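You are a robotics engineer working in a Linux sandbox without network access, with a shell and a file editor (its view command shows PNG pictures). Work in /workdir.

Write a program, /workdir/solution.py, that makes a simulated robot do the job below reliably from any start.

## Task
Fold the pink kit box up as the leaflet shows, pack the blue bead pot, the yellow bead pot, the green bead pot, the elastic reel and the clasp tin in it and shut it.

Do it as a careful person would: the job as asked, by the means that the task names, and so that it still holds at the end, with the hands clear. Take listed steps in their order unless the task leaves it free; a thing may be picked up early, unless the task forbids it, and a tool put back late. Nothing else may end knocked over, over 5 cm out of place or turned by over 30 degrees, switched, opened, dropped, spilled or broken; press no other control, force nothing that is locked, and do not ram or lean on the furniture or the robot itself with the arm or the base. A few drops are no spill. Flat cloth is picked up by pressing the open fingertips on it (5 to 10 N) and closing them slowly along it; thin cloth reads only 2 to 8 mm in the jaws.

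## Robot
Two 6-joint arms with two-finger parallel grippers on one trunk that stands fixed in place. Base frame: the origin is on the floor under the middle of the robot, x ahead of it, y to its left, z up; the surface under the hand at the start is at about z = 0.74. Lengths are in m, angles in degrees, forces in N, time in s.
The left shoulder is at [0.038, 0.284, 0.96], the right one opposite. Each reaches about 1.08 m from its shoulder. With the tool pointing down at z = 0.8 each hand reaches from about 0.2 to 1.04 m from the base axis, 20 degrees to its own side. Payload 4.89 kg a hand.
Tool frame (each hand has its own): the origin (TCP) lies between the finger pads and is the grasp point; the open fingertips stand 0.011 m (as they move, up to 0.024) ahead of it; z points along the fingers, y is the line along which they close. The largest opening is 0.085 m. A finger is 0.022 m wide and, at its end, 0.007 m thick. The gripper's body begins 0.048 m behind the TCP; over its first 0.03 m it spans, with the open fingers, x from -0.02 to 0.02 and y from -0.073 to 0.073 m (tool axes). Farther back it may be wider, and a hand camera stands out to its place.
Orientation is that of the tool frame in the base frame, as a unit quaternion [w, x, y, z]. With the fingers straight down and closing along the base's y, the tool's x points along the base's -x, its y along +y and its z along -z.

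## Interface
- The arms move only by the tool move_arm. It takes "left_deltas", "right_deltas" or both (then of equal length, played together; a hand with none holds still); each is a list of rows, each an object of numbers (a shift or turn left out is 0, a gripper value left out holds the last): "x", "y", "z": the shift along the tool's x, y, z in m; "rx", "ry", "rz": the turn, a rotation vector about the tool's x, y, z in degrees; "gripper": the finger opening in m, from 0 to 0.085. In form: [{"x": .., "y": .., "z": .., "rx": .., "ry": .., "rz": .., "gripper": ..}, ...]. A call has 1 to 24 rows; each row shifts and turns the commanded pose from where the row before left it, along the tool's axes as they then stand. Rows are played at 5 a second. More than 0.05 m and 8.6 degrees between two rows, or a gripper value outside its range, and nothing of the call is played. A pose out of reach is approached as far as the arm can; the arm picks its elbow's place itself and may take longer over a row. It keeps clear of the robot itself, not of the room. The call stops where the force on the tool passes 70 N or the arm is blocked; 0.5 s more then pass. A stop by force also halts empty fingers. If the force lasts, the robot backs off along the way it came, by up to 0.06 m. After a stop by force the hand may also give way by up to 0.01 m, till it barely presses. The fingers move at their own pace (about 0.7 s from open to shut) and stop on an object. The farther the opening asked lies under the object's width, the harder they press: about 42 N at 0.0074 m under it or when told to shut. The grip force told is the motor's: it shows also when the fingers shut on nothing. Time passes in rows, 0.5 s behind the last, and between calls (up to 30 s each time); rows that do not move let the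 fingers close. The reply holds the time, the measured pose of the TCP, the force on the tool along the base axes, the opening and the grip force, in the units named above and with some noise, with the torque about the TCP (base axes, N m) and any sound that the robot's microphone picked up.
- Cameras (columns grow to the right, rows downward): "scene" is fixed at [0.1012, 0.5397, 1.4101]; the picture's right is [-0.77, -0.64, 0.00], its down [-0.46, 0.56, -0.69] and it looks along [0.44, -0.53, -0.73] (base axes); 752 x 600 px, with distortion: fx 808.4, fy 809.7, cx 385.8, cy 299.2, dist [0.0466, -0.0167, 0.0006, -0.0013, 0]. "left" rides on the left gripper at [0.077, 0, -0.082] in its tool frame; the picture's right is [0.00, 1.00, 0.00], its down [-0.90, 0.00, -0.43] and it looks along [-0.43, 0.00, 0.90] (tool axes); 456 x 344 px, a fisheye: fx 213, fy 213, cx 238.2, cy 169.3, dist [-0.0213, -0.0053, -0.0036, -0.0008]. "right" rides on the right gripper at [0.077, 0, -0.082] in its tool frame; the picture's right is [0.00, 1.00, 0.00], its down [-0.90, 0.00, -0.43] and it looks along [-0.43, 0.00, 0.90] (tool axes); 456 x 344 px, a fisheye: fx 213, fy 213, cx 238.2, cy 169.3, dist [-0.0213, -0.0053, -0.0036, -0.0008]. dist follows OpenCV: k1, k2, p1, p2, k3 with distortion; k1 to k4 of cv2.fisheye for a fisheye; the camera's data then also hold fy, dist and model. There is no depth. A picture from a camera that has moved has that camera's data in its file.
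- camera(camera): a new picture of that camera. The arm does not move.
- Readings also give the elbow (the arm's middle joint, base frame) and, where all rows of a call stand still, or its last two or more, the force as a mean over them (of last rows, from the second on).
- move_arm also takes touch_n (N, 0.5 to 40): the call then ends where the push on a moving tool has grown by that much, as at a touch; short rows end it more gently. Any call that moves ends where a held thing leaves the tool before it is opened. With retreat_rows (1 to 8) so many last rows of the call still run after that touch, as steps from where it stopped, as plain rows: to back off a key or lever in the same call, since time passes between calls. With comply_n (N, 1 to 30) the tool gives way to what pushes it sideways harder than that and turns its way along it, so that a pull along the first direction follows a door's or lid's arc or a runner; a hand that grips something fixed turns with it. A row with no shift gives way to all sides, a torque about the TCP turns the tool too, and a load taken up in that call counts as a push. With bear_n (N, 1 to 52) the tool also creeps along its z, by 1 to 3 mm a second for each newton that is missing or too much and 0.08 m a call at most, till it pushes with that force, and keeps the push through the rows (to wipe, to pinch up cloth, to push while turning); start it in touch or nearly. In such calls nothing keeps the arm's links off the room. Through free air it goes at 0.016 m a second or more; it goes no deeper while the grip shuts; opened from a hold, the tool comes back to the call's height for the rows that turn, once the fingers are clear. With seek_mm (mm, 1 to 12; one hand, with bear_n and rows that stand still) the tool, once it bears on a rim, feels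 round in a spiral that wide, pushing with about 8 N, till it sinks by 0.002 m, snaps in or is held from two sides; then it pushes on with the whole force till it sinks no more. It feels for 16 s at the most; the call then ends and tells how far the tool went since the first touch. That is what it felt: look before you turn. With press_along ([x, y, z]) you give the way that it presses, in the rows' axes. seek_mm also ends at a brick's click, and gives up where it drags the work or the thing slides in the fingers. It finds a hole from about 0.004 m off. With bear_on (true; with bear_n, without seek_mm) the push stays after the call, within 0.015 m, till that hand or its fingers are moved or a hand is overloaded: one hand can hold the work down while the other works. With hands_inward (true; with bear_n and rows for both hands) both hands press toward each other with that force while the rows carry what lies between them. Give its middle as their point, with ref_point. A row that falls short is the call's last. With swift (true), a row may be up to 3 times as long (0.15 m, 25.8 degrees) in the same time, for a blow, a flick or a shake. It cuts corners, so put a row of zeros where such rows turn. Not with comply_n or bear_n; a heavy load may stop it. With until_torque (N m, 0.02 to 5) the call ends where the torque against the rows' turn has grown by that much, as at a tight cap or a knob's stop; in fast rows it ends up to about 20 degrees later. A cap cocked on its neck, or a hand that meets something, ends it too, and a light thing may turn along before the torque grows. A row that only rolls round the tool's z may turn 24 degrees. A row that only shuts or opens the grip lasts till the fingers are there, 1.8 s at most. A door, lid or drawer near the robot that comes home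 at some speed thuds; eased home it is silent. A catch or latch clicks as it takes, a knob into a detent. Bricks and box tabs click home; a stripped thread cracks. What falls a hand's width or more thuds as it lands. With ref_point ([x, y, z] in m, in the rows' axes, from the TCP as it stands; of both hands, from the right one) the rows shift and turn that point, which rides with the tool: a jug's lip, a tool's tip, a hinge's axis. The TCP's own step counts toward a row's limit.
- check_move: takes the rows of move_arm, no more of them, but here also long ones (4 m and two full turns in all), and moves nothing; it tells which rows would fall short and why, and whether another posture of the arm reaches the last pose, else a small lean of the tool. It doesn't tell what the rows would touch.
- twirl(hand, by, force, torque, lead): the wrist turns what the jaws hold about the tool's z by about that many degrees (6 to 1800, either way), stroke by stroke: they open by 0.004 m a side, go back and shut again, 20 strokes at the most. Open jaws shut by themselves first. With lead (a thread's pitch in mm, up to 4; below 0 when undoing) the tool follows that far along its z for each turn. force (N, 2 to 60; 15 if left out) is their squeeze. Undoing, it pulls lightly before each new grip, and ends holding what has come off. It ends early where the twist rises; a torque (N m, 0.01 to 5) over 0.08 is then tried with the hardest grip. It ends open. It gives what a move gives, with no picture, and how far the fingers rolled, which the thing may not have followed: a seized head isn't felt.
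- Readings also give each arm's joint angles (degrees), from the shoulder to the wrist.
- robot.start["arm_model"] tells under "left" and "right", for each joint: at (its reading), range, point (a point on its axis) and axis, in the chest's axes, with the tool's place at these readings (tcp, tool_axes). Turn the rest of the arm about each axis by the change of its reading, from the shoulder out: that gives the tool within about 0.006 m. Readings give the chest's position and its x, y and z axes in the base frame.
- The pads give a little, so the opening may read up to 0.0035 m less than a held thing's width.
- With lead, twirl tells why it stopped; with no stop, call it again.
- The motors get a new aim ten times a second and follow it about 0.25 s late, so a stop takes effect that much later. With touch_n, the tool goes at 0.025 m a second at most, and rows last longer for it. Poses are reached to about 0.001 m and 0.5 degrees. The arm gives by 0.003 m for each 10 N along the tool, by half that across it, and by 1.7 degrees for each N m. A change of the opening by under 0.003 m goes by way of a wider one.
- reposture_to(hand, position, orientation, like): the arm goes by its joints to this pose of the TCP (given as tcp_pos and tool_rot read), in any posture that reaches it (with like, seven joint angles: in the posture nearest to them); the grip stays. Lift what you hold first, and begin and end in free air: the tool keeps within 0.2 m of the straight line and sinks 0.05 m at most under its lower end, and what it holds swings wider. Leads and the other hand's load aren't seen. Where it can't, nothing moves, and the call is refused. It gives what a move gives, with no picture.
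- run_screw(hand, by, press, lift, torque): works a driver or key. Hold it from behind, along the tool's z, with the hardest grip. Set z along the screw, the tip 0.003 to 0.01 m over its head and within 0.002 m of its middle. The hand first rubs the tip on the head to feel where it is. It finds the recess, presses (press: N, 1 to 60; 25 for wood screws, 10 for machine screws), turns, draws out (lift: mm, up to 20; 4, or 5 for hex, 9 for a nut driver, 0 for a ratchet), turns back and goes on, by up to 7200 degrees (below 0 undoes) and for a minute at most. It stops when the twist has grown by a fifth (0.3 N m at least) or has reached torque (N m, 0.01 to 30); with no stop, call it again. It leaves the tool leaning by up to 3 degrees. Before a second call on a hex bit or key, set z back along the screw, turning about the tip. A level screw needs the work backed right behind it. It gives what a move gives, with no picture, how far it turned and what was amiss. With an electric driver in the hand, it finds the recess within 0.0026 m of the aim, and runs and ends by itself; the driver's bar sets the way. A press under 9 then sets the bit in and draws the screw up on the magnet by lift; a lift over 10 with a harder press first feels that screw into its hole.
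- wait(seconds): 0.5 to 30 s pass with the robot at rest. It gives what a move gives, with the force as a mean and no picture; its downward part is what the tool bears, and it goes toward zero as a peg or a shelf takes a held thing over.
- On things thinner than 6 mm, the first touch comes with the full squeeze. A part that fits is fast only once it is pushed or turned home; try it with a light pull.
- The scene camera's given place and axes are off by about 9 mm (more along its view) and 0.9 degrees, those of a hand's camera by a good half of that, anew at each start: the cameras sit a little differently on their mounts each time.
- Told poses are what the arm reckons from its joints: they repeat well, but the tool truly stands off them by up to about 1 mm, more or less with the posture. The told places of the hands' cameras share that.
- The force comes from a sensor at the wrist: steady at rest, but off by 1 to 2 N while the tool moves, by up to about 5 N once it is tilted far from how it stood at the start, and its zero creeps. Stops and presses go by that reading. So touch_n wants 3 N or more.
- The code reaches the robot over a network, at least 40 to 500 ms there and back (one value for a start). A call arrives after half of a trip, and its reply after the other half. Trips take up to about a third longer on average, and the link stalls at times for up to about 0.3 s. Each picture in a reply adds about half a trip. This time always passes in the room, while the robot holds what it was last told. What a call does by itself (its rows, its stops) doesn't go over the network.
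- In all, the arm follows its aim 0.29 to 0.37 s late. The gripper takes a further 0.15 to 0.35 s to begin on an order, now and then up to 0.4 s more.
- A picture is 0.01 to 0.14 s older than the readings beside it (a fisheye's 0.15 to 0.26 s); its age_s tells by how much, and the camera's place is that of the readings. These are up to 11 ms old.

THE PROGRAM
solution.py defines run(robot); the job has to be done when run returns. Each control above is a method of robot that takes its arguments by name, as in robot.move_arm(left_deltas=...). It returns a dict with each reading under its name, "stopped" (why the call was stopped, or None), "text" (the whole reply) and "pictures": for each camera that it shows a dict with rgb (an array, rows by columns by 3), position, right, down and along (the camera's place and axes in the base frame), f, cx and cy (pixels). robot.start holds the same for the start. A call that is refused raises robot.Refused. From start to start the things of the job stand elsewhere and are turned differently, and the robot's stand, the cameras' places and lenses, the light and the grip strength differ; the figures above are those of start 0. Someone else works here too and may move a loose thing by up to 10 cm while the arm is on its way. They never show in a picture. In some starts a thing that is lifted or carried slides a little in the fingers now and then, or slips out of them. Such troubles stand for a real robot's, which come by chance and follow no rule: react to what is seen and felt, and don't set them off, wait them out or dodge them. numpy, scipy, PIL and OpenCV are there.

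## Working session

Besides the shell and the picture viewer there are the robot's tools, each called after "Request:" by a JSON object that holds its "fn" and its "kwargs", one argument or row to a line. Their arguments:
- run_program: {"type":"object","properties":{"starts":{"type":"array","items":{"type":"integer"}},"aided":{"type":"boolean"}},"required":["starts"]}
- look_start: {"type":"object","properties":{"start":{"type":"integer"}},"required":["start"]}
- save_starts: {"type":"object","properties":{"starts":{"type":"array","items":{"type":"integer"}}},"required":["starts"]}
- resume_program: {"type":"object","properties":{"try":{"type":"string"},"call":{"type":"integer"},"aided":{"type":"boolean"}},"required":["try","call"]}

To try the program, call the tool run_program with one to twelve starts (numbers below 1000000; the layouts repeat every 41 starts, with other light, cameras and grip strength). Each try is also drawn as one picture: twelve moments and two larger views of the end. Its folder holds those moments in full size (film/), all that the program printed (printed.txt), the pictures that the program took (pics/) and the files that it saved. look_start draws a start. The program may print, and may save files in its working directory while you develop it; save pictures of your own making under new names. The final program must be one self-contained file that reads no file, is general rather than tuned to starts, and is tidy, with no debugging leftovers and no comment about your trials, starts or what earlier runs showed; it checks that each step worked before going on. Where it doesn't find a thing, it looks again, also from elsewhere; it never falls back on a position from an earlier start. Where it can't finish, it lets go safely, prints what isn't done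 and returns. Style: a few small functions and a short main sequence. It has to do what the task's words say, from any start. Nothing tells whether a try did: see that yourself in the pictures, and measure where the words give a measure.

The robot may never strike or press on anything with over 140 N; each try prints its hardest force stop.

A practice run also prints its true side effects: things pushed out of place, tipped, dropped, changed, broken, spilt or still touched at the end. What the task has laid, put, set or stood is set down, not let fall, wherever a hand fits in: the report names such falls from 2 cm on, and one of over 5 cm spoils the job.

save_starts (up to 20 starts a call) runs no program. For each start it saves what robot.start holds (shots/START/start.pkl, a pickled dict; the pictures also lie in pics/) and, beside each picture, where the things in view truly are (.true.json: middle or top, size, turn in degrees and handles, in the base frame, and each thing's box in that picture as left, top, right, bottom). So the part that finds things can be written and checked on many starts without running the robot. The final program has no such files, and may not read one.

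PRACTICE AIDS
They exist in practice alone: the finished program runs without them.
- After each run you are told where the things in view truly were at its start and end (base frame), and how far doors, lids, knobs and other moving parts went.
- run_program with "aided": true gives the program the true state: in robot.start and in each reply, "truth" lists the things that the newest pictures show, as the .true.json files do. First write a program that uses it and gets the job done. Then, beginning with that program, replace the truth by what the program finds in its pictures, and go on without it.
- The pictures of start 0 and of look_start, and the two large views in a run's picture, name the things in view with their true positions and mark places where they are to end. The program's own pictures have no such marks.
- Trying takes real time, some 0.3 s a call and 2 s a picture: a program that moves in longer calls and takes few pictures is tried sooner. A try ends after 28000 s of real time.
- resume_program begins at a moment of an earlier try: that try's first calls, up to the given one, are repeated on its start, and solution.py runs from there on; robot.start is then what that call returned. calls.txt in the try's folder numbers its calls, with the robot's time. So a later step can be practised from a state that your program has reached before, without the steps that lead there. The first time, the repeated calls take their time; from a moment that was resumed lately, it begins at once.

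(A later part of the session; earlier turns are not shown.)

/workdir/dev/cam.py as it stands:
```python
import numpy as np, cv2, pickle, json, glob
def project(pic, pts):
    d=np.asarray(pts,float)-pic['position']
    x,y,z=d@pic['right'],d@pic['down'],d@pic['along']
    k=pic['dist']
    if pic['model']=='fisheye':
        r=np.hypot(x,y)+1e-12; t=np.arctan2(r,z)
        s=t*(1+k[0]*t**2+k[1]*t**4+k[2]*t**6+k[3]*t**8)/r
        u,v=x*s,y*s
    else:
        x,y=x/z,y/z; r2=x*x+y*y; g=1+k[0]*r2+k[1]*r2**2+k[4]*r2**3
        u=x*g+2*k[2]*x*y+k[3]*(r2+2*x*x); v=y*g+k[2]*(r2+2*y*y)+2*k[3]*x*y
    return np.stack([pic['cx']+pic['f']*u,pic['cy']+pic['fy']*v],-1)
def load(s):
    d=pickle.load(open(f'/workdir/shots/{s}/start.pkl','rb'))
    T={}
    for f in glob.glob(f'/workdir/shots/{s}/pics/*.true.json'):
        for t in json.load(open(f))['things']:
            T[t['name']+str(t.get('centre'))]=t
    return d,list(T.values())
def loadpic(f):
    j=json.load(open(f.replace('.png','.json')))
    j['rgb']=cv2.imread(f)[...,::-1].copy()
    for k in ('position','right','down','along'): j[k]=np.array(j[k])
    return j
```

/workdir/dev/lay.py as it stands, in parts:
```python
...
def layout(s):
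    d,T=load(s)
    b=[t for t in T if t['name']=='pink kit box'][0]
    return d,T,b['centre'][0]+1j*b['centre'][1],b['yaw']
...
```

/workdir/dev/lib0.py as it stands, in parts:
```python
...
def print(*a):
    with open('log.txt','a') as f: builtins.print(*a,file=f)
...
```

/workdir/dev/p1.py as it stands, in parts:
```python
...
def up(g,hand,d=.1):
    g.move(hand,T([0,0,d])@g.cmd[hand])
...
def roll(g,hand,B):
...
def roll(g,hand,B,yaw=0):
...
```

View /workdir/dev/m.png

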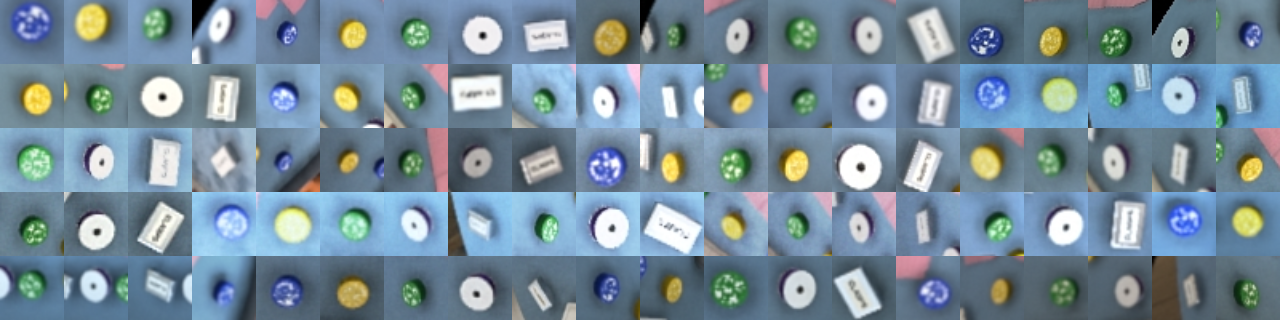

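```bash
cd /workdir; mkdir -p dev/src; cat > dev/src/a_geo.py <<'EOF'
"""Fold the pink kit box, pack the five things in it and shut it.

Poses are 4 x 4 matrices.  The box frame lies on the table under the middle of
the box's floor, with y toward the lid and z up.  One hand holds the card down
while the other folds; which hand does what is planned anew for each fold.
"""
from itertools import product

import cv2
import numpy as np
from scipy import ndimage
from scipy.optimize import least_squares
from scipy.spatial import cKDTree
from scipy.spatial.distance import cdist
from scipy.spatial.transform import Rotation

X, Y, Z = np.eye(3)
TABLE = 0.74        # height of the table top
CARD = 0.0026       # thickness of the card
TIP = 0.0235        # how far the shut fingertips stand ahead of the TCP
HOVER = 0.1         # height at which the fingertips pass over the walls
HANDS = {'left': 1, 'right': -1}
SIDES = {'right': 1, 'left': -1}

# For each thing: its width between the jaws and its place in the box.
THINGS = {
    'blue bead pot': (0.037, (-0.002, 0.003)),
    'yellow bead pot': (0.037, (0.0, -0.042)),
    'green bead pot': (0.037, (-0.047, 0.003)),
    'elastic reel': (0.044, (0.046, 0.003)),
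    'clasp tin': (0.051, (0.0, 0.049)),
}
THING_HEIGHT = 0.017


class Trouble(Exception):
    """A step did not go as it should."""


# ---------------------------------------------------------------- geometry

def sin(degrees):
    return np.sin(np.radians(degrees))


def cos(degrees):
    return np.cos(np.radians(degrees))


def norm(vectors):
    return np.linalg.norm(vectors, axis=-1)


def unit(vectors):
    return vectors / (norm(vectors)[..., None] + 1e-12)


def shift(x=0.0, y=0.0, z=0.0):
    pose = np.eye(4)
    pose[:3, 3] = x, y, z
    return pose


def turn(axis, degrees, about=(0, 0, 0)):
    pose = np.eye(4)
    pose[:3, :3] = cv2.Rodrigues(np.radians(degrees) * np.asarray(axis, float))[0]
    pose[:3, 3] = about - pose[:3, :3] @ about
    return pose


def carry(pose, points):
    return np.asarray(points) @ pose[:3, :3].T + pose[:3, 3]


def grid(xs, ys):
    return np.array([(x, y, 0.0) for x, y in product(xs, ys)])


def tool(point, yaw=0, lean=(0, 0), at=(0, 0, TIP)):
    """A tool that points down with its own point `at` on `point`.

    Its x axis points to `yaw`; its wrist leans toward x and y by `lean`.
    """
    return (shift(*point) @ turn((-lean[1], lean[0], 0), 1) @ turn(Z, yaw)
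            @ turn(X, 180) @ shift(*-np.asarray(at)))


# ---------------------------------------------------------------- the box

class Panel:
    """A flat piece of the blank; its crease's frame has x pointing across it."""

    def __init__(self, parent, hinge, heading, corners):
        self.parent = parent
        self.crease = shift(*hinge) @ turn(Z, heading)
        corners = np.array([(x, y, CARD / 2) for x, y in corners])
        if cv2.contourArea(np.float32(corners[:, :2]), oriented=True) < 0:
            corners = corners[::-1]
        sides = [np.linspace(a, b, int(norm(b - a) / 0.008) + 1, endpoint=False)
                 for a, b in zip(corners, np.roll(corners, -1, axis=0))]
        self.outline = np.vstack(sides)
        self.reach = carry(np.linalg.inv(self.crease), corners)[:, 0].max()

    def folded(self, angle):
        return turn(-self.crease[:3, 1], angle, self.crease[:3, 3] + Z * CARD / 2)


def cut_blank():
    def whole(*half):
        return list(half) + [(-x, y) for x, y in half[::-1]]

    panels = {
        'floor': Panel(None, (0, 0), 0, whole((.0765, -.0815), (.0765, .0818))),
        'front wall': Panel('floor', (0, -.0815), -90, whole((.078, -.1315), (.078, -.0815))),
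        'wall top': Panel('front wall', (0, -.1315), -90, whole((.074, -.1384), (.074, -.1315))),
        'inner wall': Panel('wall top', (0, -.1384), -90, whole(
            (.023, -.1865), (.028, -.1895), (.057, -.1895), (.061, -.1865), (.071, -.1865),
            (.074, -.1384))),
        'back wall': Panel('floor', (0, .0818), 90, whole((.076, .0818), (.076, .1319))),
        'lid': Panel('back wall', (0, .1319), 90, whole((.072, .1319), (.072, .2846))),
        'flap': Panel('lid', (0, .2846), 90, whole((.0665, .2846), (.055, .326))),
    }
    side = np.array([(.0765, -.078), (.1267, -.078), (.1267, .078), (.0765, .078)])
    ear = np.array([(.0803, .078), (.1245, .078), (.1245, .117), (.114, .1365), (.0803, .1365)])
    wing = np.array([(.072, .139), (.08, .14), (.087, .144), (.097, .154), (.1055, .167),
                     (.1135, .183), (.1135, .261), (.072, .279)])
    for name, sx in SIDES.items():
        panels[f'{name} side'] = Panel('floor', (sx * .0765, 0), 90 - 90 * sx, side * (sx, 1))
        panels[f'{name} wing'] = Panel('lid', (sx * .072, .222), 90 - 90 * sx, wing * (sx, 1))
        for end, sy in (('front', -1), ('back', 1)):
            panels[f'{name} {end} ear'] = Panel(f'{name} side', (sx * .1, sy * .078), 90 * sy,
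                                                ear * (sx, sy))
    return panels


PANELS = cut_blank()


class Box:
    """Where the box is and how far each of its creases is bent."""

    def __init__(self, pose, angles=()):
        self.pose = pose
        self.angles = {**dict.fromkeys(PANELS, 0.0), **dict(angles)}

    def bent(self, angles):
        return Box(self.pose, {**self.angles, **angles})

    def frames(self):
        frames = {}
        for name, panel in PANELS.items():
            frames[name] = frames.get(panel.parent, self.pose) @ panel.folded(self.angles[name])
        return frames

    def outlines(self):
        return {name: carry(frame, PANELS[name].outline) for name, frame in self.frames().items()}

    def raised(self, without=()):
        """Points on all card that stands up from the table."""
        points = np.vstack([line.mean(0) + share * (line - line.mean(0))
                            for name, line in self.outlines().items() if name not in without
                            for share in (1, 0.65, 0.3)])
        return points[points[:, 2] > TABLE + 0.012]


EOF
cat > dev/src/b_see.py <<'EOF'
# ---------------------------------------------------------------- seeing

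def sample(image, pixels):
    """The image's values at rows of (column, row) places, 0 outside it."""
    return cv2.remap(np.float32(image), np.float32(pixels), None, cv2.INTER_LINEAR)


def disc(size):
    return cv2.getStructuringElement(cv2.MORPH_ELLIPSE, (size, size))


class Picture:
    """A hand camera's picture; `mount` corrects the camera's told place."""

    def __init__(self, data, mount):
        self.data, self.mount = data, mount
        self.told = np.eye(4)
        self.told[:3] = np.transpose([data[key] for key in ('right', 'down', 'along', 'position')])
        rgb = cv2.GaussianBlur(np.float32(data['rgb']), (0, 0), 0.7) + 4
        self.red = rgb[..., 0]
        self.lit = rgb.max(axis=2) > 45
        tint = cv2.GaussianBlur(np.log(rgb[..., ::2] / rgb[..., 1:2]), (0, 0), 0.7)
        bluish = self.lit & (tint[..., 0] < -0.12) & (tint[..., 1] > 0.03)
        # How much redder and bluer than the table each pixel is.
        self.tint = tint - (np.median(tint[bluish], axis=0) if bluish.any() else (-0.22, 0.14))
        redder, bluer = self.tint[..., 0], self.tint[..., 1]
        self.pink = self.lit & (redder + bluer > 0.15) & (redder > 0.14) & (bluer > -0.17)
        self.table = self.lit & (abs(redder + bluer) < 0.11) & (abs(bluer - redder - 0.06) < 0.2)

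    def frame(self):
        return self.told @ shift(*self.mount[:3]) @ turn(self.mount[3:], 1)

    def pixels(self, points):
        local = carry(np.linalg.inv(self.frame()), points)
        off_axis = norm(local[..., :2]) + 1e-9
        angle = np.minimum(np.arctan2(off_axis, local[..., 2]), 1.5)
        bent = angle * np.polyval([*self.data['dist'][3::-1], 1], angle ** 2)
        focal, centre = (self.data['f'], self.data['fy']), (self.data['cx'], self.data['cy'])
        return centre + local[..., :2] * (bent / off_axis)[..., None] * focal


class Chart:
    """A square grid over the table, to draw pictures on as seen from above."""

    def __init__(self, centre, half, pitch):
        self.corner, self.pitch = np.asarray(centre[:2]) - half, pitch
        self.size = int(2 * half / pitch)

    def cells(self, points):
        return (np.asarray(points)[..., :2] - self.corner) / self.pitch

    def places(self, cells, height=0.0):
        flat = self.corner + np.asarray(cells) * self.pitch
        return np.concatenate([flat, np.full_like(flat[..., :1], TABLE + height)], axis=-1)

    def points(self, height=0.0):
        return self.places(np.indices((self.size, self.size)).T, height)

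    def footprint(self, box):
        mask = np.zeros((self.size, self.size), np.uint8)
        for line in box.outlines().values():
            cv2.fillPoly(mask, [np.int32(self.cells(line) * 16)], 1, shift=4)
        return mask


def search_box(angles, pictures):
    """The rough pose at which a box, so folded, best covers what is pink."""
    chart, stencil = Chart((0.55, 0), 0.8, 0.006), Chart((0, 0), 0.372, 0.006)
    votes = sum(sample(p.pink - 1.0 * p.table, p.pixels(chart.points())) for p in pictures)
    votes = np.clip(votes, -1, 1)
    finds = []
    for yaw in range(0, 360, 3):
        inside = np.float32(stencil.footprint(Box(turn(Z, yaw), angles)))
        around = cv2.dilate(inside, disc(9)) - inside
        _, score, _, corner = cv2.minMaxLoc(cv2.matchTemplate(votes, inside - around, cv2.TM_CCORR))
        finds.append((score / inside.sum(), yaw, corner))
    score, yaw, corner = max(finds)
    if score < 0.35:
        return None
    return Box(shift(*chart.places(corner + stencil.cells((0, 0)))) @ turn(Z, yaw), angles)


def faces_seen(box, picture):
    """For each panel: the outline of its face toward the camera, and that in pixels."""
    eye, faces = picture.frame()[:3, 3], {}
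    for name, frame in box.frames().items():
        facing = np.sign(carry(np.linalg.inv(frame), eye)[2] - CARD / 2)
        line = (PANELS[name].outline + facing * Z * CARD / 2)[::1 if facing > 0 else -1]
        faces[name] = line, picture.pixels(carry(frame, line))
    return faces


def silhouette(faces, picture):
    mask = np.zeros(picture.red.shape, np.uint8)
    for _, pixels in faces.values():
        cv2.fillPoly(mask, [np.int32(pixels * 16)], 1, shift=4)
    return mask


def match_edges(box, picture, reach):
    """Pairs outline points with the card's edges that lie within `reach` pixels.

    Gives (panel, points on the blank, pixels of the edges, their normals).
    """
    faces = faces_seen(box, picture)
    covered = silhouette(faces, picture)
    steps = np.arange(-reach, reach + 0.1, 0.25)
    for name, (line, pixels) in faces.items():
        run = np.roll(pixels, -1, axis=0) - pixels
        line, pixels = (line + np.roll(line, -1, axis=0)) / 2, pixels + run / 2
        normals = unit(run[:, ::-1] * (-1, 1))

        def across(image, offsets):
            return sample(image, pixels[:, None] + normals[:, None] * offsets[:, None])

        usable = across(covered, np.arange(2.5, 11, 2)).max(axis=1) < 0.5
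        beyond = picture.table
        if name.endswith('ear') and box.angles[name] > 45 and box.angles['wall top'] < 45:
            usable, beyond = abs(line[:, 0]) > 0.115, picture.table | picture.pink
        drop = across(picture.red, steps - 1) - across(picture.red, steps + 1)
        drop *= (across(picture.pink, steps - 2.5) > 0.5) & (across(beyond, steps + 8) > 0.5)
        best = drop.argmax(axis=1)
        found = usable & (drop.max(axis=1) > 12) & (best > 0) & (best < len(steps) - 1)
        if found.any():
            yield name, line[found], (pixels + normals * steps[best, None])[found], normals[found]


def fit_box(box, pictures, mounts=(), reaches=(14, 6, 3)):
    """Fits the box's pose and creases, and any mounts given, to the pictures.

    Gives the fitted box and how many edge points bear out each panel.
    """
    bent = [name for name, angle in box.angles.items() if angle]
    doubt = np.array([0.01, 0.01, 3] + [8] * len(bent) + [.004, .004, .005, .5, .5, .5] * len(mounts))

    def guess(values):
        x, y, yaw, *rest = values * doubt
        for mount, correction in zip(mounts, np.reshape(rest[len(bent):], (-1, 6))):
            mount[:] = correction
        changed = {name: box.angles[name] + change for name, change in zip(bent, rest)}
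        return Box(box.pose @ shift(x, y) @ turn(Z, yaw), {**box.angles, **changed})

    def misses(values):
        frames = guess(values).frames()
        return [((picture.pixels(carry(frames[name], line)) - pixels) * normals).sum(axis=1)
                for picture, name, line, pixels, normals in matches]

    values = np.zeros(len(doubt))
    for reach in reaches:
        matches = [(picture, *match) for picture in pictures
                   for match in match_edges(guess(values), picture, reach)]
        values = least_squares(lambda v: np.concatenate([v, *misses(v)]), values + 1e-3,
                               loss='cauchy', f_scale=reach / 4, x_scale=1e3, max_nfev=10).x
    support = dict.fromkeys(PANELS, 0)
    for match, miss in zip(matches, misses(values)):
        support[match[1]] += int((abs(miss) < 1.5).sum())
    return guess(values), support


def box_is_there(box, pictures):
    """Whether the pictures show card, not table, where the box should be."""
    pink = table = 0
    for picture in pictures:
        inside = cv2.erode(silhouette(faces_seen(box, picture), picture), disc(7)) > 0
        pink, table = pink + picture.pink[inside].sum(), table + picture.table[inside].sum()
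    return table <= 0.04 * pink


def name_thing(tint, red, blob, centre, sides):
    """Tells the five things apart by their colour, their shape and the reel's hole."""
    redder, bluer = tint[blob].mean(axis=0)
    if bluer > 0.08 and bluer > redder:
        return 'blue bead pot'
    if redder + bluer < -0.12 and redder < 0.08:
        return 'green bead pot'
    if bluer < -0.3:
        return 'yellow bead pot'
    rings = sample(red, centre + np.multiply.outer((0, 2, 4, 7.5, 9),
                   np.c_[cos(np.arange(0, 360, 15)), sin(np.arange(0, 360, 15))]))
    if rings[:3].min() < 0.82 * np.percentile(rings[3:], 20) and min(sides) > 0.039:
        return 'elastic reel'
    return 'clasp tin' if max(sides) > 0.046 and max(sides) > 1.12 * min(sides) else None


def spot_things(picture, box):
    """The things in the picture: for each, its pose and how poor the view of it is."""
    eye = picture.frame()[:3, 3]
    chart = Chart(eye, min(0.5, 1.5 * (eye[2] - TABLE)), 0.0016)
    pixels = picture.pixels(chart.points(0.6 * THING_HEIGHT))
    red, tint = sample(picture.red, pixels), sample(picture.tint, pixels)
    usual = cv2.medianBlur(np.uint8(red.clip(0, 255)), 61)
    table = (sample(picture.table, pixels) > 0.5) & (red < 1.17 * usual)
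    ground = table | (sample(picture.pink, pixels) > 0.5) & (chart.footprint(box) > 0)
    odd = cv2.morphologyEx(np.uint8(~ground), cv2.MORPH_CLOSE, disc(5))
    blobs, _ = ndimage.label(cv2.morphologyEx(odd, cv2.MORPH_OPEN, disc(11)))
    things = {}
    for index, area in enumerate(np.bincount(blobs.ravel()) * chart.pitch ** 2):
        if not 0.0008 < area < 0.0036:
            continue
        blob = blobs == index
        centre, sides, yaw = cv2.minAreaRect(cv2.findNonZero(np.uint8(blob)))
        sides = np.multiply(sides, chart.pitch)
        around = (cv2.dilate(np.uint8(blob), disc(11)) > 0) & ~blob
        if max(sides) > 0.075 or min(sides) < 0.029 or ground[around].mean() < 0.75:
            continue
        name, place = name_thing(tint, red, blob, centre, sides), chart.places(centre)
        poorness = norm(place - eye) + norm((place - eye)[:2])
        if name and poorness < things.get(name, (None, np.inf))[1]:
            things[name] = shift(*place) @ turn(Z, yaw + 90 * (sides[0] > sides[1])), poorness
    return things


class Ground:
    """Where the table ends and what else stands on it."""

    def __init__(self, box, pictures):
        self.chart = chart = Chart(box.pose[:3, 3], 0.6, 0.005)
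        views = [picture.pixels(chart.points()) for picture in pictures]
        table = sum(sample(p.table, view) for p, view in zip(pictures, views)) > 0.9
        table = cv2.morphologyEx(np.uint8(table), cv2.MORPH_OPEN, disc(3)) > 0
        card = cv2.dilate(chart.footprint(box), disc(3)) > 0
        parts, _ = ndimage.label(table | card)
        free = parts == np.bincount(parts[card]).argmax()
        top = np.zeros(free.shape, np.uint8)
        cv2.fillConvexPoly(top, cv2.convexHull(cv2.findNonZero(np.uint8(free & table))), 1)
        depth = ndimage.distance_transform_edt
        self.inland = (depth(top) - depth(1 - top)) * chart.pitch
        taken = cv2.morphologyEx(np.uint8((top > 0) & ~free), cv2.MORPH_OPEN, disc(13))
        self.room = (depth(1 - taken) - depth(taken)) * chart.pitch
        # The basket with the orange cloth is low; anything else may lean up high.
        cloth = sum(sample(p.lit & (p.tint[..., 0] - p.tint[..., 1] > 0.9), view)
                    for p, view in zip(pictures, views)) > 0.9
        parts, count = ndimage.label(taken)
        low = np.nan_to_num(ndimage.mean(cloth, parts, range(count + 1))) > 0.3
        heights = np.minimum(0.03 + 1.7 * -self.room, np.where(low[parts], 0.07, 0.28))
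        self.clutter = (chart.points() + Z * heights[..., None])[::2, ::2][taken[::2, ::2] > 0]

    def read(self, layer, points):
        return sample(layer, self.chart.cells(points))


EOF
cat > dev/t_see.py <<'EOF'
import sys,time;sys.path.insert(0,'/workdir/dev')
from lay import layout
exec(open('/workdir/dev/src/a_geo.py').read()+open('/workdir/dev/src/b_see.py').read())
np.set_printoptions(precision=1,suppress=True,linewidth=200)
tot=hit=bad=0;E=[]
for s in (map(int,sys.argv[1:]) if sys.argv[1:] else range(40)):
    d,T,c,yaw=layout(s);M=[np.zeros(6),np.zeros(6)]
    P=[Picture(d['pictures'][h],m) for h,m in zip(HANDS,M)]
    t0=time.time();b=search_box({},P);t1=time.time()
    if b is None: print(s,'none');continue
    true=shift(c.real,c.imag,TABLE)@turn(Z,yaw)
    def err(b): D=np.linalg.inv(true)@b.pose;return np.array([D[0,3]*1e3,D[1,3]*1e3,np.degrees(np.arctan2(D[1,0],D[0,0]))])
    f,sup=fit_box(b,P,M);t2=time.time()
    its=[t for t in T if t['name'] in('bead pot','elastic reel','clasp tin')];msg=''
    for p in P:
        seen=spot_things(p,f)
        for n,(q,_) in seen.items():
            t=min(its,key=lambda t:norm(t['centre'][:2]-q[:2,3]));e=norm(t['centre'][:2]-q[:2,3])
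            if e>.02 or t['name'] not in n: bad+=1;msg+=' BAD %s/%s %.3f'%(n,t['name'],e)
            else:
                E.append(e)
                if 'tin' in n:
                    a=(np.degrees(np.arctan2(q[1,1],q[0,1]))-t['yaw']+90)%180-90
                    if abs(a)>6: msg+=' tin%.0f'%a
        for t in its:
            u=p.pixels(np.array(t['centre']));eye=p.frame()[:3,3]
            if 60<u[0]<410 and 25<u[1]<185 and norm(t['centre'][:2]-eye[:2])<1.0*(eye[2]-TABLE):
                tot+=1
                if any(t['name'] in n and norm(t['centre'][:2]-q[:2,3])<.02 for n,(q,_) in seen.items()): hit+=1
                else: msg+=' miss %s'%t['name'][:5]
    print(s,err(b),err(f),sum(sup.values()),box_is_there(f,P),'%.1f %.1f %.1f'%(t1-t0,t2-t1,time.time()-t2),msg)
print(tot,hit,bad,np.percentile(E,[50,90,100])*1e3)
EOF
python3 dev/t_see.py
```

```text
0 [-1.4  0.3  1. ] [ 6.7  0.7 -0. ] 197 True 0.2 0.9 0.2 
1 [-9. -2. -0.] [-4.3 -3.  -0.1] 112 True 0.3 0.5 0.2 
2 [ -8.3 -12.4   2. ] [-4.9 -4.8 -0.5] 166 True 0.3 0.8 0.2 
3 [-2.1  4.  -0. ] [-1.6  6.5 -0.3] 270 True 0.3 0.7 0.2  BAD elastic reel/clasp tin 0.006 miss clasp
4 [-3.6 -9.3  0. ] [-2.  -6.6  0.4] 224 True 0.3 0.8 0.2 
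5 [3.1 2.9 1. ] [ 3.1 -2.3  0.2] 144 True 0.4 0.7 0.2 
6 [-4.5  2.1 -1. ] [ 0.  -0.4 -0.6] 184 True 0.4 0.7 0.2 
7 [-10.7   3.2   1. ] [-5.2  2.7 -0. ] 145 True 0.3 0.5 0.1 
8 [-4.  -6.1 -1. ] [-3.2  1.4 -0.1] 217 True 0.2 0.6 0.1 
9 [ 0.4 -6.1  1. ] [ 2.2 -4.6  0.3] 167 True 0.2 0.5 0.1 
10 [-2.8  3.   0. ] [ 0.4 -0.2  0.3] 260 True 0.2 0.7 0.1 
11 [-5.7 -2.2  1. ] [-3.8 -1.1  0.5] 222 True 0.3 0.7 0.2  BAD clasp tin/bead pot 0.151 miss bead  miss elast miss clasp
12 [-3.2 11.7 -0. ] [1.3 9.4 0.5] 239 True 0.3 1.0 0.2 
13 [-10.5 -16.8   0. ] [-6.9 -4.1  0.3] 113 True 0.3 0.5 0.2 
14 [-3.1 -0.5  1. ] [ 1.6  1.6 -0. ] 164 True 0.2 0.7 0.2 
15 [ 1.2  6.9 -1. ] [3.8 3.9 0.2] 181 True 0.3 0.8 0.2 
16 [ 3.6 -0.2  2. ] [ 1.2 -2.   0.6] 328 True 0.3 0.9 0.2 
17 [ 4.  -0.3  1. ] [ 5.1 -0.5 -0. ] 210 True 0.3 0.7 0.2 
18 [-1.5  4.2 -1. ] [0.5 4.7 0. ] 120 True 0.2 0.5 0.2  BAD elastic reel/clasp tin 0.005 miss clasp
19 [-6.1  3.5 -1. ] [-4.2  0.2  0. ] 147 True 0.3 0.6 0.2  BAD clasp tin/elastic reel 0.007
20 [-3.2 -7.9  2. ] [ 0.5 -3.2  0.8] 117 True 0.3 0.5 0.2 
21 [-6.4  7.  -0. ] [ 2.8  4.8 -0.2] 159 True 0.3 0.8 0.2 
22 [-0.1 -2.   1. ] [ 1.8 -0.5  0.1] 161 True 0.3 0.6 0.2 
23 [ 4.1 -0.1 -0. ] [ 5.8 -2.4 -0.2] 242 True 0.3 0.8 0.2 
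24 [ 0.2  1.4 -1. ] [ 0.3  1.3 -0.5] 278 True 0.3 0.9 0.2  BAD clasp tin/elastic reel 0.002
25 [-3.5  2.7 -2. ] [-1.8  4.  -0.6] 175 True 0.3 0.7 0.2 
26 [-1.4 -1.4  1. ] [ 0.7  1.4 -0.1] 253 True 0.3 1.0 0.2 
27 [-3.9 -4.1 -1. ] [-4.4  2.6 -0.3] 170 True 0.4 0.8 0.2 
28 [-541.3 -107.4  -34. ] [-545.3 -111.   -34.1] 5 False 0.3 0.4 0.2  BAD clasp tin/clasp tin 0.020 BAD elastic reel/elastic reel 0.023
29 [-7.2  5.8 -1. ] [-0.8  5.2 -0.1] 168 True 0.3 1.1 0.2 
30 [-6.1 -0.2 -1. ] [-2.5  2.5 -0.4] 283 True 0.3 1.1 0.2  BAD clasp tin/elastic reel 0.001
31 [5.8 5.6 2. ] [4.  1.7 0.5] 211 True 0.4 0.8 0.2 
32 [-2.9  3.1  2. ] [-1.1  0.1  0.4] 145 True 0.3 0.7 0.2 
33 [ 4.9  3.2 -1. ] [4.4 0.1 0.4] 239 True 0.3 1.0 0.2 
34 [-0.2 -2.  -0. ] [3.2 1.2 0.2] 178 True 0.4 0.9 0.2 
35 [-0.6 -3.6 -1. ] [-0.8  1.9 -0.1] 280 True 0.3 0.6 0.1 
36 [-3.4 -1.3 -1. ] [-1.5  2.  -0.3] 204 True 0.2 0.6 0.1 
37 [-2.1  5.7 -1. ] [ 3.4 -0.6  0.5] 245 True 0.4 1.0 0.2 
38 [-8.1 -6.3  0. ] [-5.7 -1.3  0.3] 104 True 0.3 0.4 0.1 
39 [ 13.5 -11.5   3. ] [ 4.2 -9.7 -0.2] 209 True 0.2 0.7 0.1  BAD elastic reel/clasp tin 0.011
220 215 9 [ 4.9  7.9 17.3]
```

```bash
cd /workdir; cat > dev/t_it.py <<'EOF'
import sys,time;sys.path.insert(0,'/workdir/dev')
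from lay import layout
exec(open('/workdir/dev/src/a_geo.py').read()+open('/workdir/dev/src/b_see.py').read())
old=name_thing;rec=[]
def name_thing(tint,red,blob,centre,sides):
    n=old(tint,red,blob,centre,sides);rec.append((n,tint[blob].mean(0),cv2.getRectSubPix(red,(48,48),centre),cv2.getRectSubPix(np.float32(blob),(48,48),centre),np.array(centre),sides));return n
rows=[]
for s in range(40):
    d,T,c,yaw=layout(s);b=Box(shift(c.real,c.imag,TABLE)@turn(Z,yaw))
    its=[t for t in T if t['name'] in('bead pot','elastic reel','clasp tin')]
    for h in HANDS:
        p=Picture(d['pictures'][h],np.zeros(6));rec.clear();spot_things(p,b);eye=p.frame()[:3,3];ch=Chart(eye,min(.5,1.5*(eye[2]-TABLE)),.0016)
        for r in rec:
            q=ch.places(r[4]);t=min(its,key=lambda t:norm(t['centre'][:2]-q[:2]))
            rows.append((t['name'] if norm(t['centre'][:2]-q[:2])<.025 else 'none',s,*r,(q-eye)[:2]/(eye[2]-TABLE)))
import pickle;pickle.dump(rows,open('/tmp/items.pkl','wb'))
tiles=[]
for tn,s,n,tint,red,blob,_,sides,sl in rows:
    if n is None or tn not in n:
        im=cv2.cvtColor(cv2.resize(np.uint8(red.clip(0,255)),(120,120)),cv2.COLOR_GRAY2BGR)
        cv2.drawContours(im,cv2.findContours(np.uint8(cv2.resize(blob,(120,120))>.5),0,1)[0],-1,(0,0,255))
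        cv2.putText(im,'%d %s>%s'%(s,tn[:3],str(n)[:3]),(0,12),0,.45,(0,255,255));cv2.putText(im,'%.0f %.0f %.1f'%(*sides*1e3,norm(sl)),(0,116),0,.45,(0,255,255));tiles.append(im)
for n in THINGS: print(n,np.round(np.percentile([[*r[3],*sorted(r[7])] for r in rows if r[2]==n and r[0] in n],[0,5,50,95,100],axis=0).T,3).tolist())
print(len(rows),len(tiles));tiles+=[tiles[0]*0]*(-len(tiles)%8)
cv2.imwrite('/workdir/dev/m.png',cv2.vconcat([cv2.hconcat(tiles[i:i+8]) for i in range(0,len(tiles),8)]))
EOF
python3 dev/t_it.py
```

```text
blue bead pot [[-0.082, -0.06, -0.004, 0.043, 0.062], [0.134, 0.202, 0.318, 0.375, 0.397], [0.038, 0.04, 0.042, 0.045, 0.049], [0.041, 0.042, 0.05, 0.067, 0.072]]
yellow bead pot [[0.159, 0.199, 0.232, 0.272, 0.282], [-0.868, -0.75, -0.635, -0.369, -0.306], [0.041, 0.042, 0.045, 0.05, 0.053], [0.041, 0.043, 0.056, 0.07, 0.072]]
green bead pot [[-0.33, -0.282, -0.219, -0.079, -0.017], [-0.482, -0.459, -0.391, -0.272, -0.197], [0.04, 0.04, 0.043, 0.046, 0.052], [0.043, 0.043, 0.054, 0.066, 0.072]]
elastic reel [[0.151, 0.168, 0.188, 0.229, 0.237], [-0.166, -0.145, -0.077, -0.023, -0.001], [0.045, 0.045, 0.048, 0.051, 0.053], [0.046, 0.048, 0.058, 0.068, 0.072]]
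clasp tin [[0.148, 0.154, 0.175, 0.221, 0.228], [-0.186, -0.156, -0.116, -0.089, -0.07], [0.035, 0.036, 0.039, 0.046, 0.052], [0.05, 0.051, 0.055, 0.064, 0.066]]
335 18
```

View /workdir/dev/m.png

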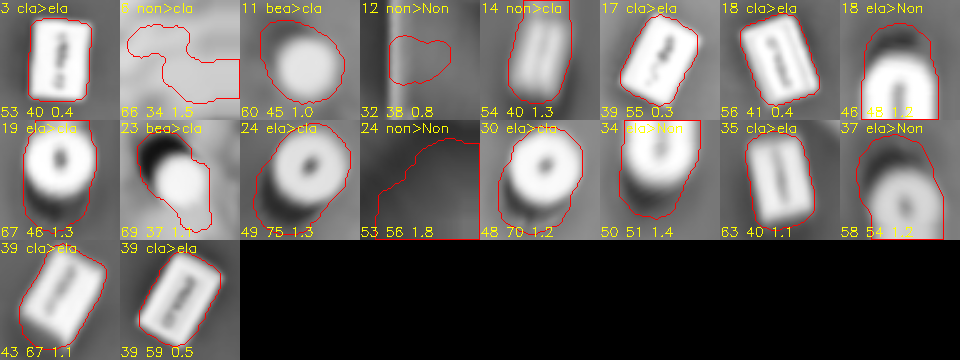

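```bash
cd /workdir; python3 - <<'EOF'
s=open('dev/src/b_see.py').read()
a=s.index('def name_thing');b=s.index('class Ground')
s=s[:a]+'''def rectangle(mask):
    return cv2.minAreaRect(cv2.findNonZero(np.uint8(mask)))


def name_thing(tint, top_sides):
    """Tells the pots by their colour, the reel and the tin by their white tops."""
    redder, bluer = tint
    short, long = sorted(top_sides)
    if bluer > 0.08 and bluer > redder:
        return 'blue bead pot'
    if redder + bluer < -0.12 and redder < 0.08:
        return 'green bead pot'
    if bluer < -0.24:
        return 'yellow bead pot' if redder < 0.38 else None
    if 0.039 < short and long < min(0.05, 1.17 * short):
        return 'elastic reel'
    return 'clasp tin' if 0.028 < short < 0.041 and 0.043 < long < 0.058 else None


def spot_things(picture, box):
    """The things in the picture: for each, its pose and how poor the view of it is."""
    eye = picture.frame()[:3, 3]
    chart = Chart(eye, 1.2 * (eye[2] - TABLE), 0.0016)
    pixels = picture.pixels(chart.points(THING_HEIGHT))
    red, tint = sample(picture.red, pixels), sample(picture.tint, pixels)
    usual = cv2.medianBlur(np.uint8(red.clip(0, 255)), 61)
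    card = picture.pink & cv2.dilate(silhouette(faces_seen(box, picture), picture), disc(7))
    ground = (sample(picture.table, pixels) > 0.5) & (red < 1.17 * usual) | (sample(card, pixels) > 0.5)
    odd = cv2.morphologyEx(np.uint8(~ground), cv2.MORPH_CLOSE, disc(3))
    blobs, _ = ndimage.label(cv2.morphologyEx(odd, cv2.MORPH_OPEN, disc(15)))
    things = {}
    for index, area in enumerate(np.bincount(blobs.ravel()) * chart.pitch ** 2):
        if not 0.0008 < area < 0.0036:
            continue
        blob = blobs == index
        around = (cv2.dilate(np.uint8(blob), disc(9)) > 0) & ~blob
        centre, sides, yaw = rectangle(blob & (red >= 0.85 * np.percentile(red[blob], 80)))
        name = name_thing(tint[blob].mean(axis=0), np.multiply(sides, chart.pitch))
        if not name or ground[around].mean() < 0.7:
            continue
        place = chart.places(centre)
        if name.endswith('pot'):    # top and side together have their middle halfway up
            place = chart.places(rectangle(blob)[0])
            place[:2] += (place - eye)[:2] * THING_HEIGHT / 2 / (eye[2] - TABLE)
        poorness = norm(place - eye) + norm((place - eye)[:2])
        if poorness < things.get(name, (None, np.inf))[1]:
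            things[name] = shift(*place) @ turn(Z, yaw + 90 * (sides[0] > sides[1])), poorness
    return things


'''+s[b:]
open('dev/src/b_see.py','w').write(s)
EOF
python3 dev/t_see.py | grep -E "BAD|miss|tin|^2.. "
cat > dev/src/c_arm.py <<'EOF'
# ---------------------------------------------------------------- the arms

def arm_axes(hand, wrist, along):
    """For wrist centres and tool directions: the arm's root, its plane and its wrist axis."""
    side = HANDS[hand]
    root = np.array([0.06, 0.42 * side, 0.96])
    away = (wrist - root)[..., :2]
    pan = np.arctan2(away[..., 1], away[..., 0]) + side * np.arcsin(0.134 / norm(away).clip(0.14))
    ahead = np.stack([np.cos(pan), np.sin(pan), 0 * pan], axis=-1)
    outward = side * np.cross(Z, ahead)
    return root, ahead, outward, side * unit(np.cross(along, outward))


def wrist_of(poses):
    return poses[..., :3, 3] - 0.242 * poses[..., :3, 2]


def roll_of(hand, poses):
    """The angle of the last joint."""
    x, along = poses[..., :3, 0], poses[..., :3, 2]
    zero = -arm_axes(hand, wrist_of(poses), along)[3]
    return np.degrees(np.arctan2((np.cross(zero, x) * along).sum(-1), (zero * x).sum(-1)))


def between(hand, start, end, shares):
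    """Poses on the way from start to end, with the last joint staying in its range."""
    shares = np.asarray(shares)[:, None]
    poses = start + shares[..., None] * (end - start)
    along = poses[:, :3, 2] = unit(poses[:, :3, 2])
    zero = -arm_axes(hand, wrist_of(poses), along)[3]
    roll = (1 - shares) * roll_of(hand, start) + shares * roll_of(hand, end)
    poses[:, :3, 0] = cos(roll) * zero + sin(roll) * np.cross(along, zero)
    poses[:, :3, 1] = np.cross(along, poses[:, :3, 0])
    return poses


def rows_between(hand, start, ends):
    """How many rows the way to each end takes at travelling speed."""
    tilt = np.degrees(norm(ends[..., :3, 2] - start[:3, 2]))
    roll = roll_of(hand, ends) - roll_of(hand, start)
    return np.hypot(norm(ends[..., :3, 3] - start[:3, 3]) / 0.04, np.hypot(tilt, roll) / 7.5)


def hand_balls(gap):
    """The hand as balls (x, y, z, radius) in the tool frame."""
    balls = [(0, side * y, height, radius) for side in (-1, 1) for y, height, radius in (
        (gap / 2 + .001, .01, .01), (gap / 2 + .001, .028, .01), (.45 * gap + .016, .058, .017),
        (.2 * gap + .045, .082, .017), (.1 * gap + .04, .105, .018))]
    balls += [(0, 0, .085, .02), (0, 0, .125, .038), (0, 0, .165, .04), (0, 0, .215, .042),
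              (.077, 0, .105, .021), (.055, 0, .13, .016), (-.045, 0, .14, .022)]
    return np.array(balls) * (1, 1, -1, 1) + (0, 0, TIP, 0)


def arm_balls(hand, poses, gap):
    """Hand and arm as balls for each pose: centres, radii, and how awkward the pose is."""
    wrist = wrist_of(poses)
    root, ahead, outward, axis = arm_axes(hand, wrist, poses[..., :3, 2])
    bend = wrist - 0.1 * axis
    far, high = ((bend - root) * ahead).sum(-1), (bend - root)[..., 2]
    span = np.hypot(far, high)
    rise = np.arctan2(high, far) + np.arccos(((.425 ** 2 + span ** 2 - .392 ** 2) / (.85 * span)).clip(-1, 1))
    elbow = root + 0.425 * (np.cos(rise)[..., None] * ahead + np.sin(rise)[..., None] * Z)
    joints = [wrist, bend, bend + .127 * outward, elbow, elbow - .138 * outward, root - .138 * outward]
    own = hand_balls(gap)
    centres = [poses[..., :3, :3] @ ball[:3] + poses[..., :3, 3] for ball in own]
    radii = list(own[:, 3])
    for a, b, count, radius in zip(joints, joints[1:], (2, 3, 7, 2, 5), (.052, .052, .05, .065, .06)):
        centres += [a + (b - a) * k / count for k in range(count)]
        radii += [radius] * count
    awkward = (np.exp((abs(roll_of(hand, poses)) - 150) / 3.5) + np.exp((span - 0.76) / 0.01)
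               + np.exp((0.2 - span) / 0.01) + np.exp((0.04 - far) / 0.02))
    return np.stack(centres, axis=-2), np.array(radii), awkward


def parked(hand):
    return tool((0.4, 0.42 * HANDS[hand], TABLE + 0.3), 180)


class Arms:
    """Moves the hands through poses in the base frame and keeps their readings."""

    def __init__(self, robot):
        self.robot, self.reading = robot, dict(robot.start)
        self.aim = {hand: self.pose(hand) for hand in HANDS}
        self.gap = dict.fromkeys(HANDS, 0.085)

    def pose(self, hand):
        pose = shift(*self.reading[f'{hand}_tcp_pos'])
        pose[:3, :3] = Rotation.from_quat(np.roll(self.reading[f'{hand}_tool_rot'], -1)).as_matrix()
        return pose

    def force(self, hand):
        return np.array(self.reading.get(f'{hand}_mean force') or self.reading[f'{hand}_wrist_force'])

    def opening(self, hand):
        return self.reading[f'{hand}_finger_gap']

    def rows(self, paths, step):
        """Cuts paths of equally many poses into rows of at most `step` metres."""
        rows, now = {hand: [] for hand in paths}, dict(self.aim)
        for poses in zip(*paths.values()):
            moves = [np.linalg.inv(now[hand]) @ pose for hand, pose in zip(paths, poses)]
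            spins = [Rotation.from_matrix(move[:3, :3]).as_rotvec(degrees=True) for move in moves]
            count = 1 + int(max(max(norm(move[:3, 3]) for move in moves) / step, norm(spins).max() / 8.5))
            for hand, move, spin in zip(paths, moves, spins):
                for k in range(count):
                    values = *(move[:3, 3] @ turn(spin, k / count)[:3, :3]), *spin
                    rows[hand].append({key: float(value) / count for key, value
                                       in zip(('x', 'y', 'z', 'rx', 'ry', 'rz'), values)})
            now.update(zip(paths, poses))
        return rows

    def move(self, paths, step=0.049, gaps=(), **options):
        """Plays the paths together; gives False where a touch or a slip ended them."""
        rows = self.rows(paths, step)
        for hand, gap in dict(gaps).items():
            rows[hand][0]['gripper'] = self.gap[hand] = float(gap)
        for first in range(0, len(next(iter(rows.values()))), 24):
            chunk = {f'{hand}_deltas': own[first:first + 24] for hand, own in rows.items()}
            self.reading = self.robot.move_arm(**chunk, **options)
            if self.reading['stopped']:
                self.aim = {hand: self.pose(hand) for hand in HANDS}
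                return False
        self.aim.update({hand: path[-1] for hand, path in paths.items()})
        return True

    def follow(self, paths, **options):
        if not self.move(paths, **options):
            raise Trouble(f'the arm was stopped ({self.reading["stopped"]})')

    def wait(self, seconds):
        self.reading = self.robot.wait(seconds=seconds)


EOF
cat > dev/src/d_cell.py <<'EOF'
# ---------------------------------------------------------------- planning

TRUNK = np.array([(0.1, y, z) for y in np.arange(-0.2, 0.21, 0.02) for z in np.arange(0.7, 0.95, 0.02)])
HALF_TURNS = [turn(Z, 0), turn(Z, 180)]
ALL_TURNS = [turn(Z, yaw) for yaw in range(0, 360, 20)]


def crowding(clearance):
    """The cost of passing something this closely."""
    return 20 * np.exp(-np.maximum(clearance, -0.05) / 0.007)


def pressing(points, leans=(20, 30, 40)):
    """All the ways for a shut hand to stand on one of the points."""
    poses = []
    for lean in [(0, 0)] + [(k * cos(to), k * sin(to)) for k in leans for to in range(0, 360, 30)]:
        for yaw in range(0, 360, 30):
            up = tool((0, 0, 0), yaw, lean)[2, :2].round(2)
            poses.append(tool((0, 0, 0), yaw, lean, at=(*(-np.sign(up) * (0.011, 0.006)), TIP)))
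    return np.concatenate([shift(*point) @ poses for point in points])


class Job:
    """A hand at work in a frame that rides on the box."""

    def __init__(self, cell, hand, frame, spin):
        self.cell, self.hand, self.frame, self.spin = cell, hand, frame, spin
        self.zero = np.zeros(3)

    def path(self, poses):
        return [self.cell.box.pose @ self.frame @ pose @ self.spin for pose in poses]

    def move(self, poses, **options):
        self.cell.arms.follow({self.hand: self.path(poses)}, **options)

    def push(self, poses, **options):
        """Moves, stands still and gives the force that the hand then meets."""
        self.move(poses + poses[-1:] * 3, **options)
        return norm(self.cell.arms.force(self.hand) - self.zero)

    def land(self, pose):
        """Comes straight down to the pose, feeling its way over the last of it."""
        self.move([shift(z=0.022) @ pose] * 3, step=0.03)
        self.zero = self.cell.arms.force(self.hand)
        self.move([pose], step=0.005, touch_n=15)

    def grip(self, gap):
        arms = self.cell.arms
        arms.move({self.hand: [arms.aim[self.hand]]}, gaps={self.hand: gap})
        return arms.opening(self.hand)


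class Cell:
    """The robot and what it knows of the box, the things and the table."""

    def __init__(self, robot):
        self.arms = Arms(robot)
        self.mounts = {hand: np.zeros(6) for hand in HANDS}
        self.box = self.ground = self.holder = None
        self.things, self.support = {}, {}

    def picture(self, hand):
        return Picture(self.arms.robot.camera(camera=hand)['pictures'][hand], self.mounts[hand])

    def note_things(self, pictures):
        finds = [find for picture in pictures for find in spot_things(picture, self.box).items()]
        seen = {name: pose for name, (pose, _) in sorted(finds, key=lambda find: -find[1][1])}
        self.things.update(seen)
        return seen

    def look(self, *hands):
        """Brings the box and the things up to date; gives the things seen."""
        pictures = [self.picture(hand) for hand in hands]
        box, support = fit_box(self.box, pictures)
        if not box_is_there(box, pictures):
            raise Trouble('the box does not look as it should')
        self.box, self.support = box, support
        return self.note_things(pictures)

    def obstacles(self, without=(), stages=()):
        """All that a hand must not touch, with the box as it is and as it will be."""
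        points = [TRUNK] + ([self.ground.clutter] if self.ground else [])
        if self.box:
            points += [self.box.bent(angles).raised(without) for angles in ({}, *stages)]
        rim = [(0.022 * cos(a), 0.022 * sin(a), THING_HEIGHT) for a in range(0, 360, 30)]
        points += [carry(pose, rim) for name, pose in self.things.items() if name not in without]
        return cKDTree(np.vstack(points))

    def rate(self, hand, paths, gap, obstacles):
        """The cost of each of the paths for this hand, with its balls."""
        centres, radii, awkward = arm_balls(hand, paths, gap)
        clearance = obstacles.query(centres, distance_upper_bound=0.12)[0] - radii
        cost = crowding(clearance).max(axis=1).sum(axis=-1) / 2 + awkward.max(axis=1)
        return cost + rows_between(hand, self.arms.aim[hand], paths[:, 0]) / 15, centres, radii

    def stands(self, hand, holds, stages):
        """Where the other hand might be meanwhile: the best poses with costs and balls."""
        aim = self.arms.aim[hand]
        if holds is None:
            poses = between(hand, lifted(aim), parked(hand), np.linspace(0, 1, 7))
        else:
            poses = np.array([aim] * (hand == self.holder) + list(self.box.pose @ holds))
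        cost, centres, radii = self.rate(hand, poses[:, None], 0, self.obstacles((), stages))
        cost += 3 * (1 + poses[:, 2, 2])
        best = np.argsort(cost)[:500]
        return poses[best], cost[best], centres[best, 0], radii

    def choose(self, keys, ways, holds, gap, touched, stages, hands):
        """The hand and the way that do the key poses best, and the other hand's pose."""
        paths = np.array([Job(self, None, *way).path(keys) for way in ways])
        obstacles, options = self.obstacles(touched), []
        for hand in hands:
            cost, centres, radii = self.rate(hand, paths, gap, obstacles)
            poses, extra, others, their_radii = self.stands(other(hand), holds, stages)
            for index in np.argsort(cost)[:4]:
                apart = cdist(others.reshape(-1, 3), centres[index].reshape(-1, 3)) - np.tile(radii, len(keys))
                apart = (apart.min(axis=1).reshape(len(poses), -1) - their_radii).min(axis=1)
                total = cost[index] + extra + crowding(apart - 0.04 * (holds is None))
                options.append((total.min(), hand, ways[index], poses[total.argmin()]))
        total, *best = min(options, key=lambda option: option[0])
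        if total > 150:
            raise Trouble('there is no room for the hands')
        return best

    def route_cost(self, paths, obstacles, gaps):
        """How much closer to anything the hands come on the way than at its ends."""
        balls = {hand: arm_balls(hand, np.array(paths.get(hand, [self.arms.aim[hand]])), gaps[hand])
                 for hand in HANDS}
        (left, radii, _), (right, _, _) = balls.values()
        clearances = [(norm(left[:, :, None] - right[:, None]) - radii - radii[:, None]).min(axis=(1, 2))]
        clearances += [(obstacles.query(balls[hand][0], distance_upper_bound=0.12)[0] - radii).min(axis=1)
                       for hand in paths]
        costs = crowding(np.array(clearances) - 0.01)
        return (costs.max(axis=1) - costs[:, [0, -1]].max(axis=1)).sum()

    def travel(self, goals, gaps=()):
        """Takes hands through free air to their goals, by a detour if need be."""
        aim, obstacles = self.arms.aim, self.obstacles()
        stops = {hand: {'a': aim[hand], 'A': lifted(aim[hand], 0.26), 'P': parked(hand),
                        'G': lifted(goal, 0.26), 'g': goal} for hand, goal in goals.items()}
        routes = []
        for codes in product(('aggg', 'aagg', 'aaag', 'aAGg', 'aPPg', 'aPGg', 'aAPg'), repeat=len(goals)):
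            paths = {hand: [aim[hand]] for hand in goals}
            for leg in range(3):
                ends = {hand: (stops[hand][code[leg]], stops[hand][code[leg + 1]])
                        for hand, code in zip(goals, codes)}
                count = int(max(rows_between(hand, *ends[hand]) for hand in goals) + 0.999)
                for hand in goals:
                    paths[hand].extend(between(hand, *ends[hand], np.linspace(0, 1, count + 1)[1:]))
            risk = self.route_cost(paths, obstacles, {**self.arms.gap, **dict(gaps)})
            routes.append((risk + len(paths[hand]) / 10, paths))
            if risk < 0.5 and len(routes) == 1:
                break
        paths = min(routes, key=lambda route: route[0])[1]
        self.arms.follow({hand: path[1:] + [goals[hand]] * 2 for hand, path in paths.items()}, gaps=gaps)

    def lift(self, *hands):
        """Takes hands straight up to where they pass over the walls."""
        aim = self.arms.aim
        paths = {hand: [lifted(aim[hand])] for hand in hands
                 if lifted(aim[hand])[2, 3] > aim[hand][2, 3] + 0.002}
        if paths:
            self.arms.move(paths, step=0.03)
        if self.holder in hands:
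            self.holder = None

    def begin(self, keys, ways, holds=None, gap=0.0, touched=(), stages=(), hands=HANDS, press=0.013):
        """Brings a hand over the first key pose, the other onto a hold or out of the way.

        A way is a frame on the box with a spin of the tool.  `touched` names what
        the working hand may touch, and `stages` the folds that the box will go through.
        """
        if self.holder and not self.still_holds(holds):
            self.lift(*HANDS)
        hand, way, stand = self.choose(keys, ways, holds, gap, touched, stages, hands)
        job, helper = Job(self, hand, *way), other(hand)
        goals, gaps = {hand: lifted(job.path(keys)[0]), helper: lifted(stand)}, {hand: gap, helper: 0}
        if np.allclose(stand, self.arms.aim[helper]):
            del goals[helper]
        self.lift(*goals)
        self.travel(goals, {hand: gaps[hand] for hand in goals if gaps[hand] != self.arms.gap[hand]})
        if holds is not None:
            self.look(*HANDS)
            if not self.holder:
                self.hold(helper, holds, press)
        return job

    def still_holds(self, holds):
        """Whether the holding hand stands about where one of the holds is."""
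        if holds is None:
            return False
        tips = (self.box.pose @ holds @ shift(z=TIP))[:, :3, 3]
        return norm(tips - carry(self.arms.aim[self.holder], Z * TIP)).min() < 0.02

    def hold(self, hand, holds, press):
        """Presses on the hold that the hand is over; the arm gives by `press`."""
        misses = (self.box.pose @ holds - self.arms.aim[hand])[:, :2]
        pose = holds[abs(misses).sum(axis=(1, 2)).argmin()]
        job = Job(self, hand, shift(), shift())
        job.land(shift(z=0.004) @ pose)
        self.holder = hand
        if job.push([shift(z=-press) @ pose], step=0.004) < 1200 * press:
            raise Trouble('the holding hand does not bear on the card')


def other(hand):
    return 'right' if hand == 'left' else 'left'


def lifted(pose, height=HOVER):
    """The pose, raised until the fingertips are at least this far over the table."""
    return shift(z=max(0.0, TABLE + height - carry(pose, Z * TIP)[2])) @ pose


EOF
```

```text
1 [-9. -2. -0.] [-4.3 -3.  -0.1] 112 True 0.3 0.5 0.1  miss elast
2 [ -8.3 -12.4   2. ] [-4.9 -4.8 -0.5] 166 True 0.3 0.9 0.2 
4 [-3.6 -9.3  0. ] [-2.  -6.6  0.4] 224 True 0.2 0.6 0.2  miss elast miss clasp
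5 [3.1 2.9 1. ] [ 3.1 -2.3  0.2] 144 True 0.2 0.5 0.1  miss clasp
6 [-4.5  2.1 -1. ] [ 0.  -0.4 -0.6] 184 True 0.2 0.7 0.2  miss elast miss clasp
8 [-4.  -6.1 -1. ] [-3.2  1.4 -0.1] 217 True 0.3 0.9 0.1  miss clasp
10 [-2.8  3.   0. ] [ 0.4 -0.2  0.3] 260 True 0.2 0.8 0.1  BAD clasp tin/bead pot 0.098 miss clasp
11 [-5.7 -2.2  1. ] [-3.8 -1.1  0.5] 222 True 0.2 0.5 0.1  miss bead  miss elast miss clasp
12 [-3.2 11.7 -0. ] [1.3 9.4 0.5] 239 True 0.2 0.9 0.2  miss elast
13 [-10.5 -16.8   0. ] [-6.9 -4.1  0.3] 113 True 0.3 0.5 0.2  miss elast miss elast
14 [-3.1 -0.5  1. ] [ 1.6  1.6 -0. ] 164 True 0.2 0.6 0.1  miss elast BAD green bead pot/bead pot 0.021
17 [ 4.  -0.3  1. ] [ 5.1 -0.5 -0. ] 210 True 0.3 0.7 0.1  BAD yellow bead pot/bead pot 0.021
20 [-3.2 -7.9  2. ] [ 0.5 -3.2  0.8] 117 True 0.2 0.3 0.1  miss elast miss elast miss clasp
21 [-6.4  7.  -0. ] [ 2.8  4.8 -0.2] 159 True 0.2 0.5 0.1  BAD green bead pot/bead pot 0.252 miss clasp
23 [ 4.1 -0.1 -0. ] [ 5.8 -2.4 -0.2] 242 True 0.2 0.6 0.1  miss elast
27 [-3.9 -4.1 -1. ] [-4.4  2.6 -0.3] 170 True 0.2 0.5 0.1  miss elast miss clasp
31 [5.8 5.6 2. ] [4.  1.7 0.5] 211 True 0.2 0.5 0.1  miss elast
34 [-0.2 -2.  -0. ] [3.2 1.2 0.2] 178 True 0.2 0.5 0.1  miss elast
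35 [-0.6 -3.6 -1. ] [-0.8  1.9 -0.1] 280 True 0.2 0.6 0.1  miss elast
220 195 4 [ 5.2  8.  17. ]
```

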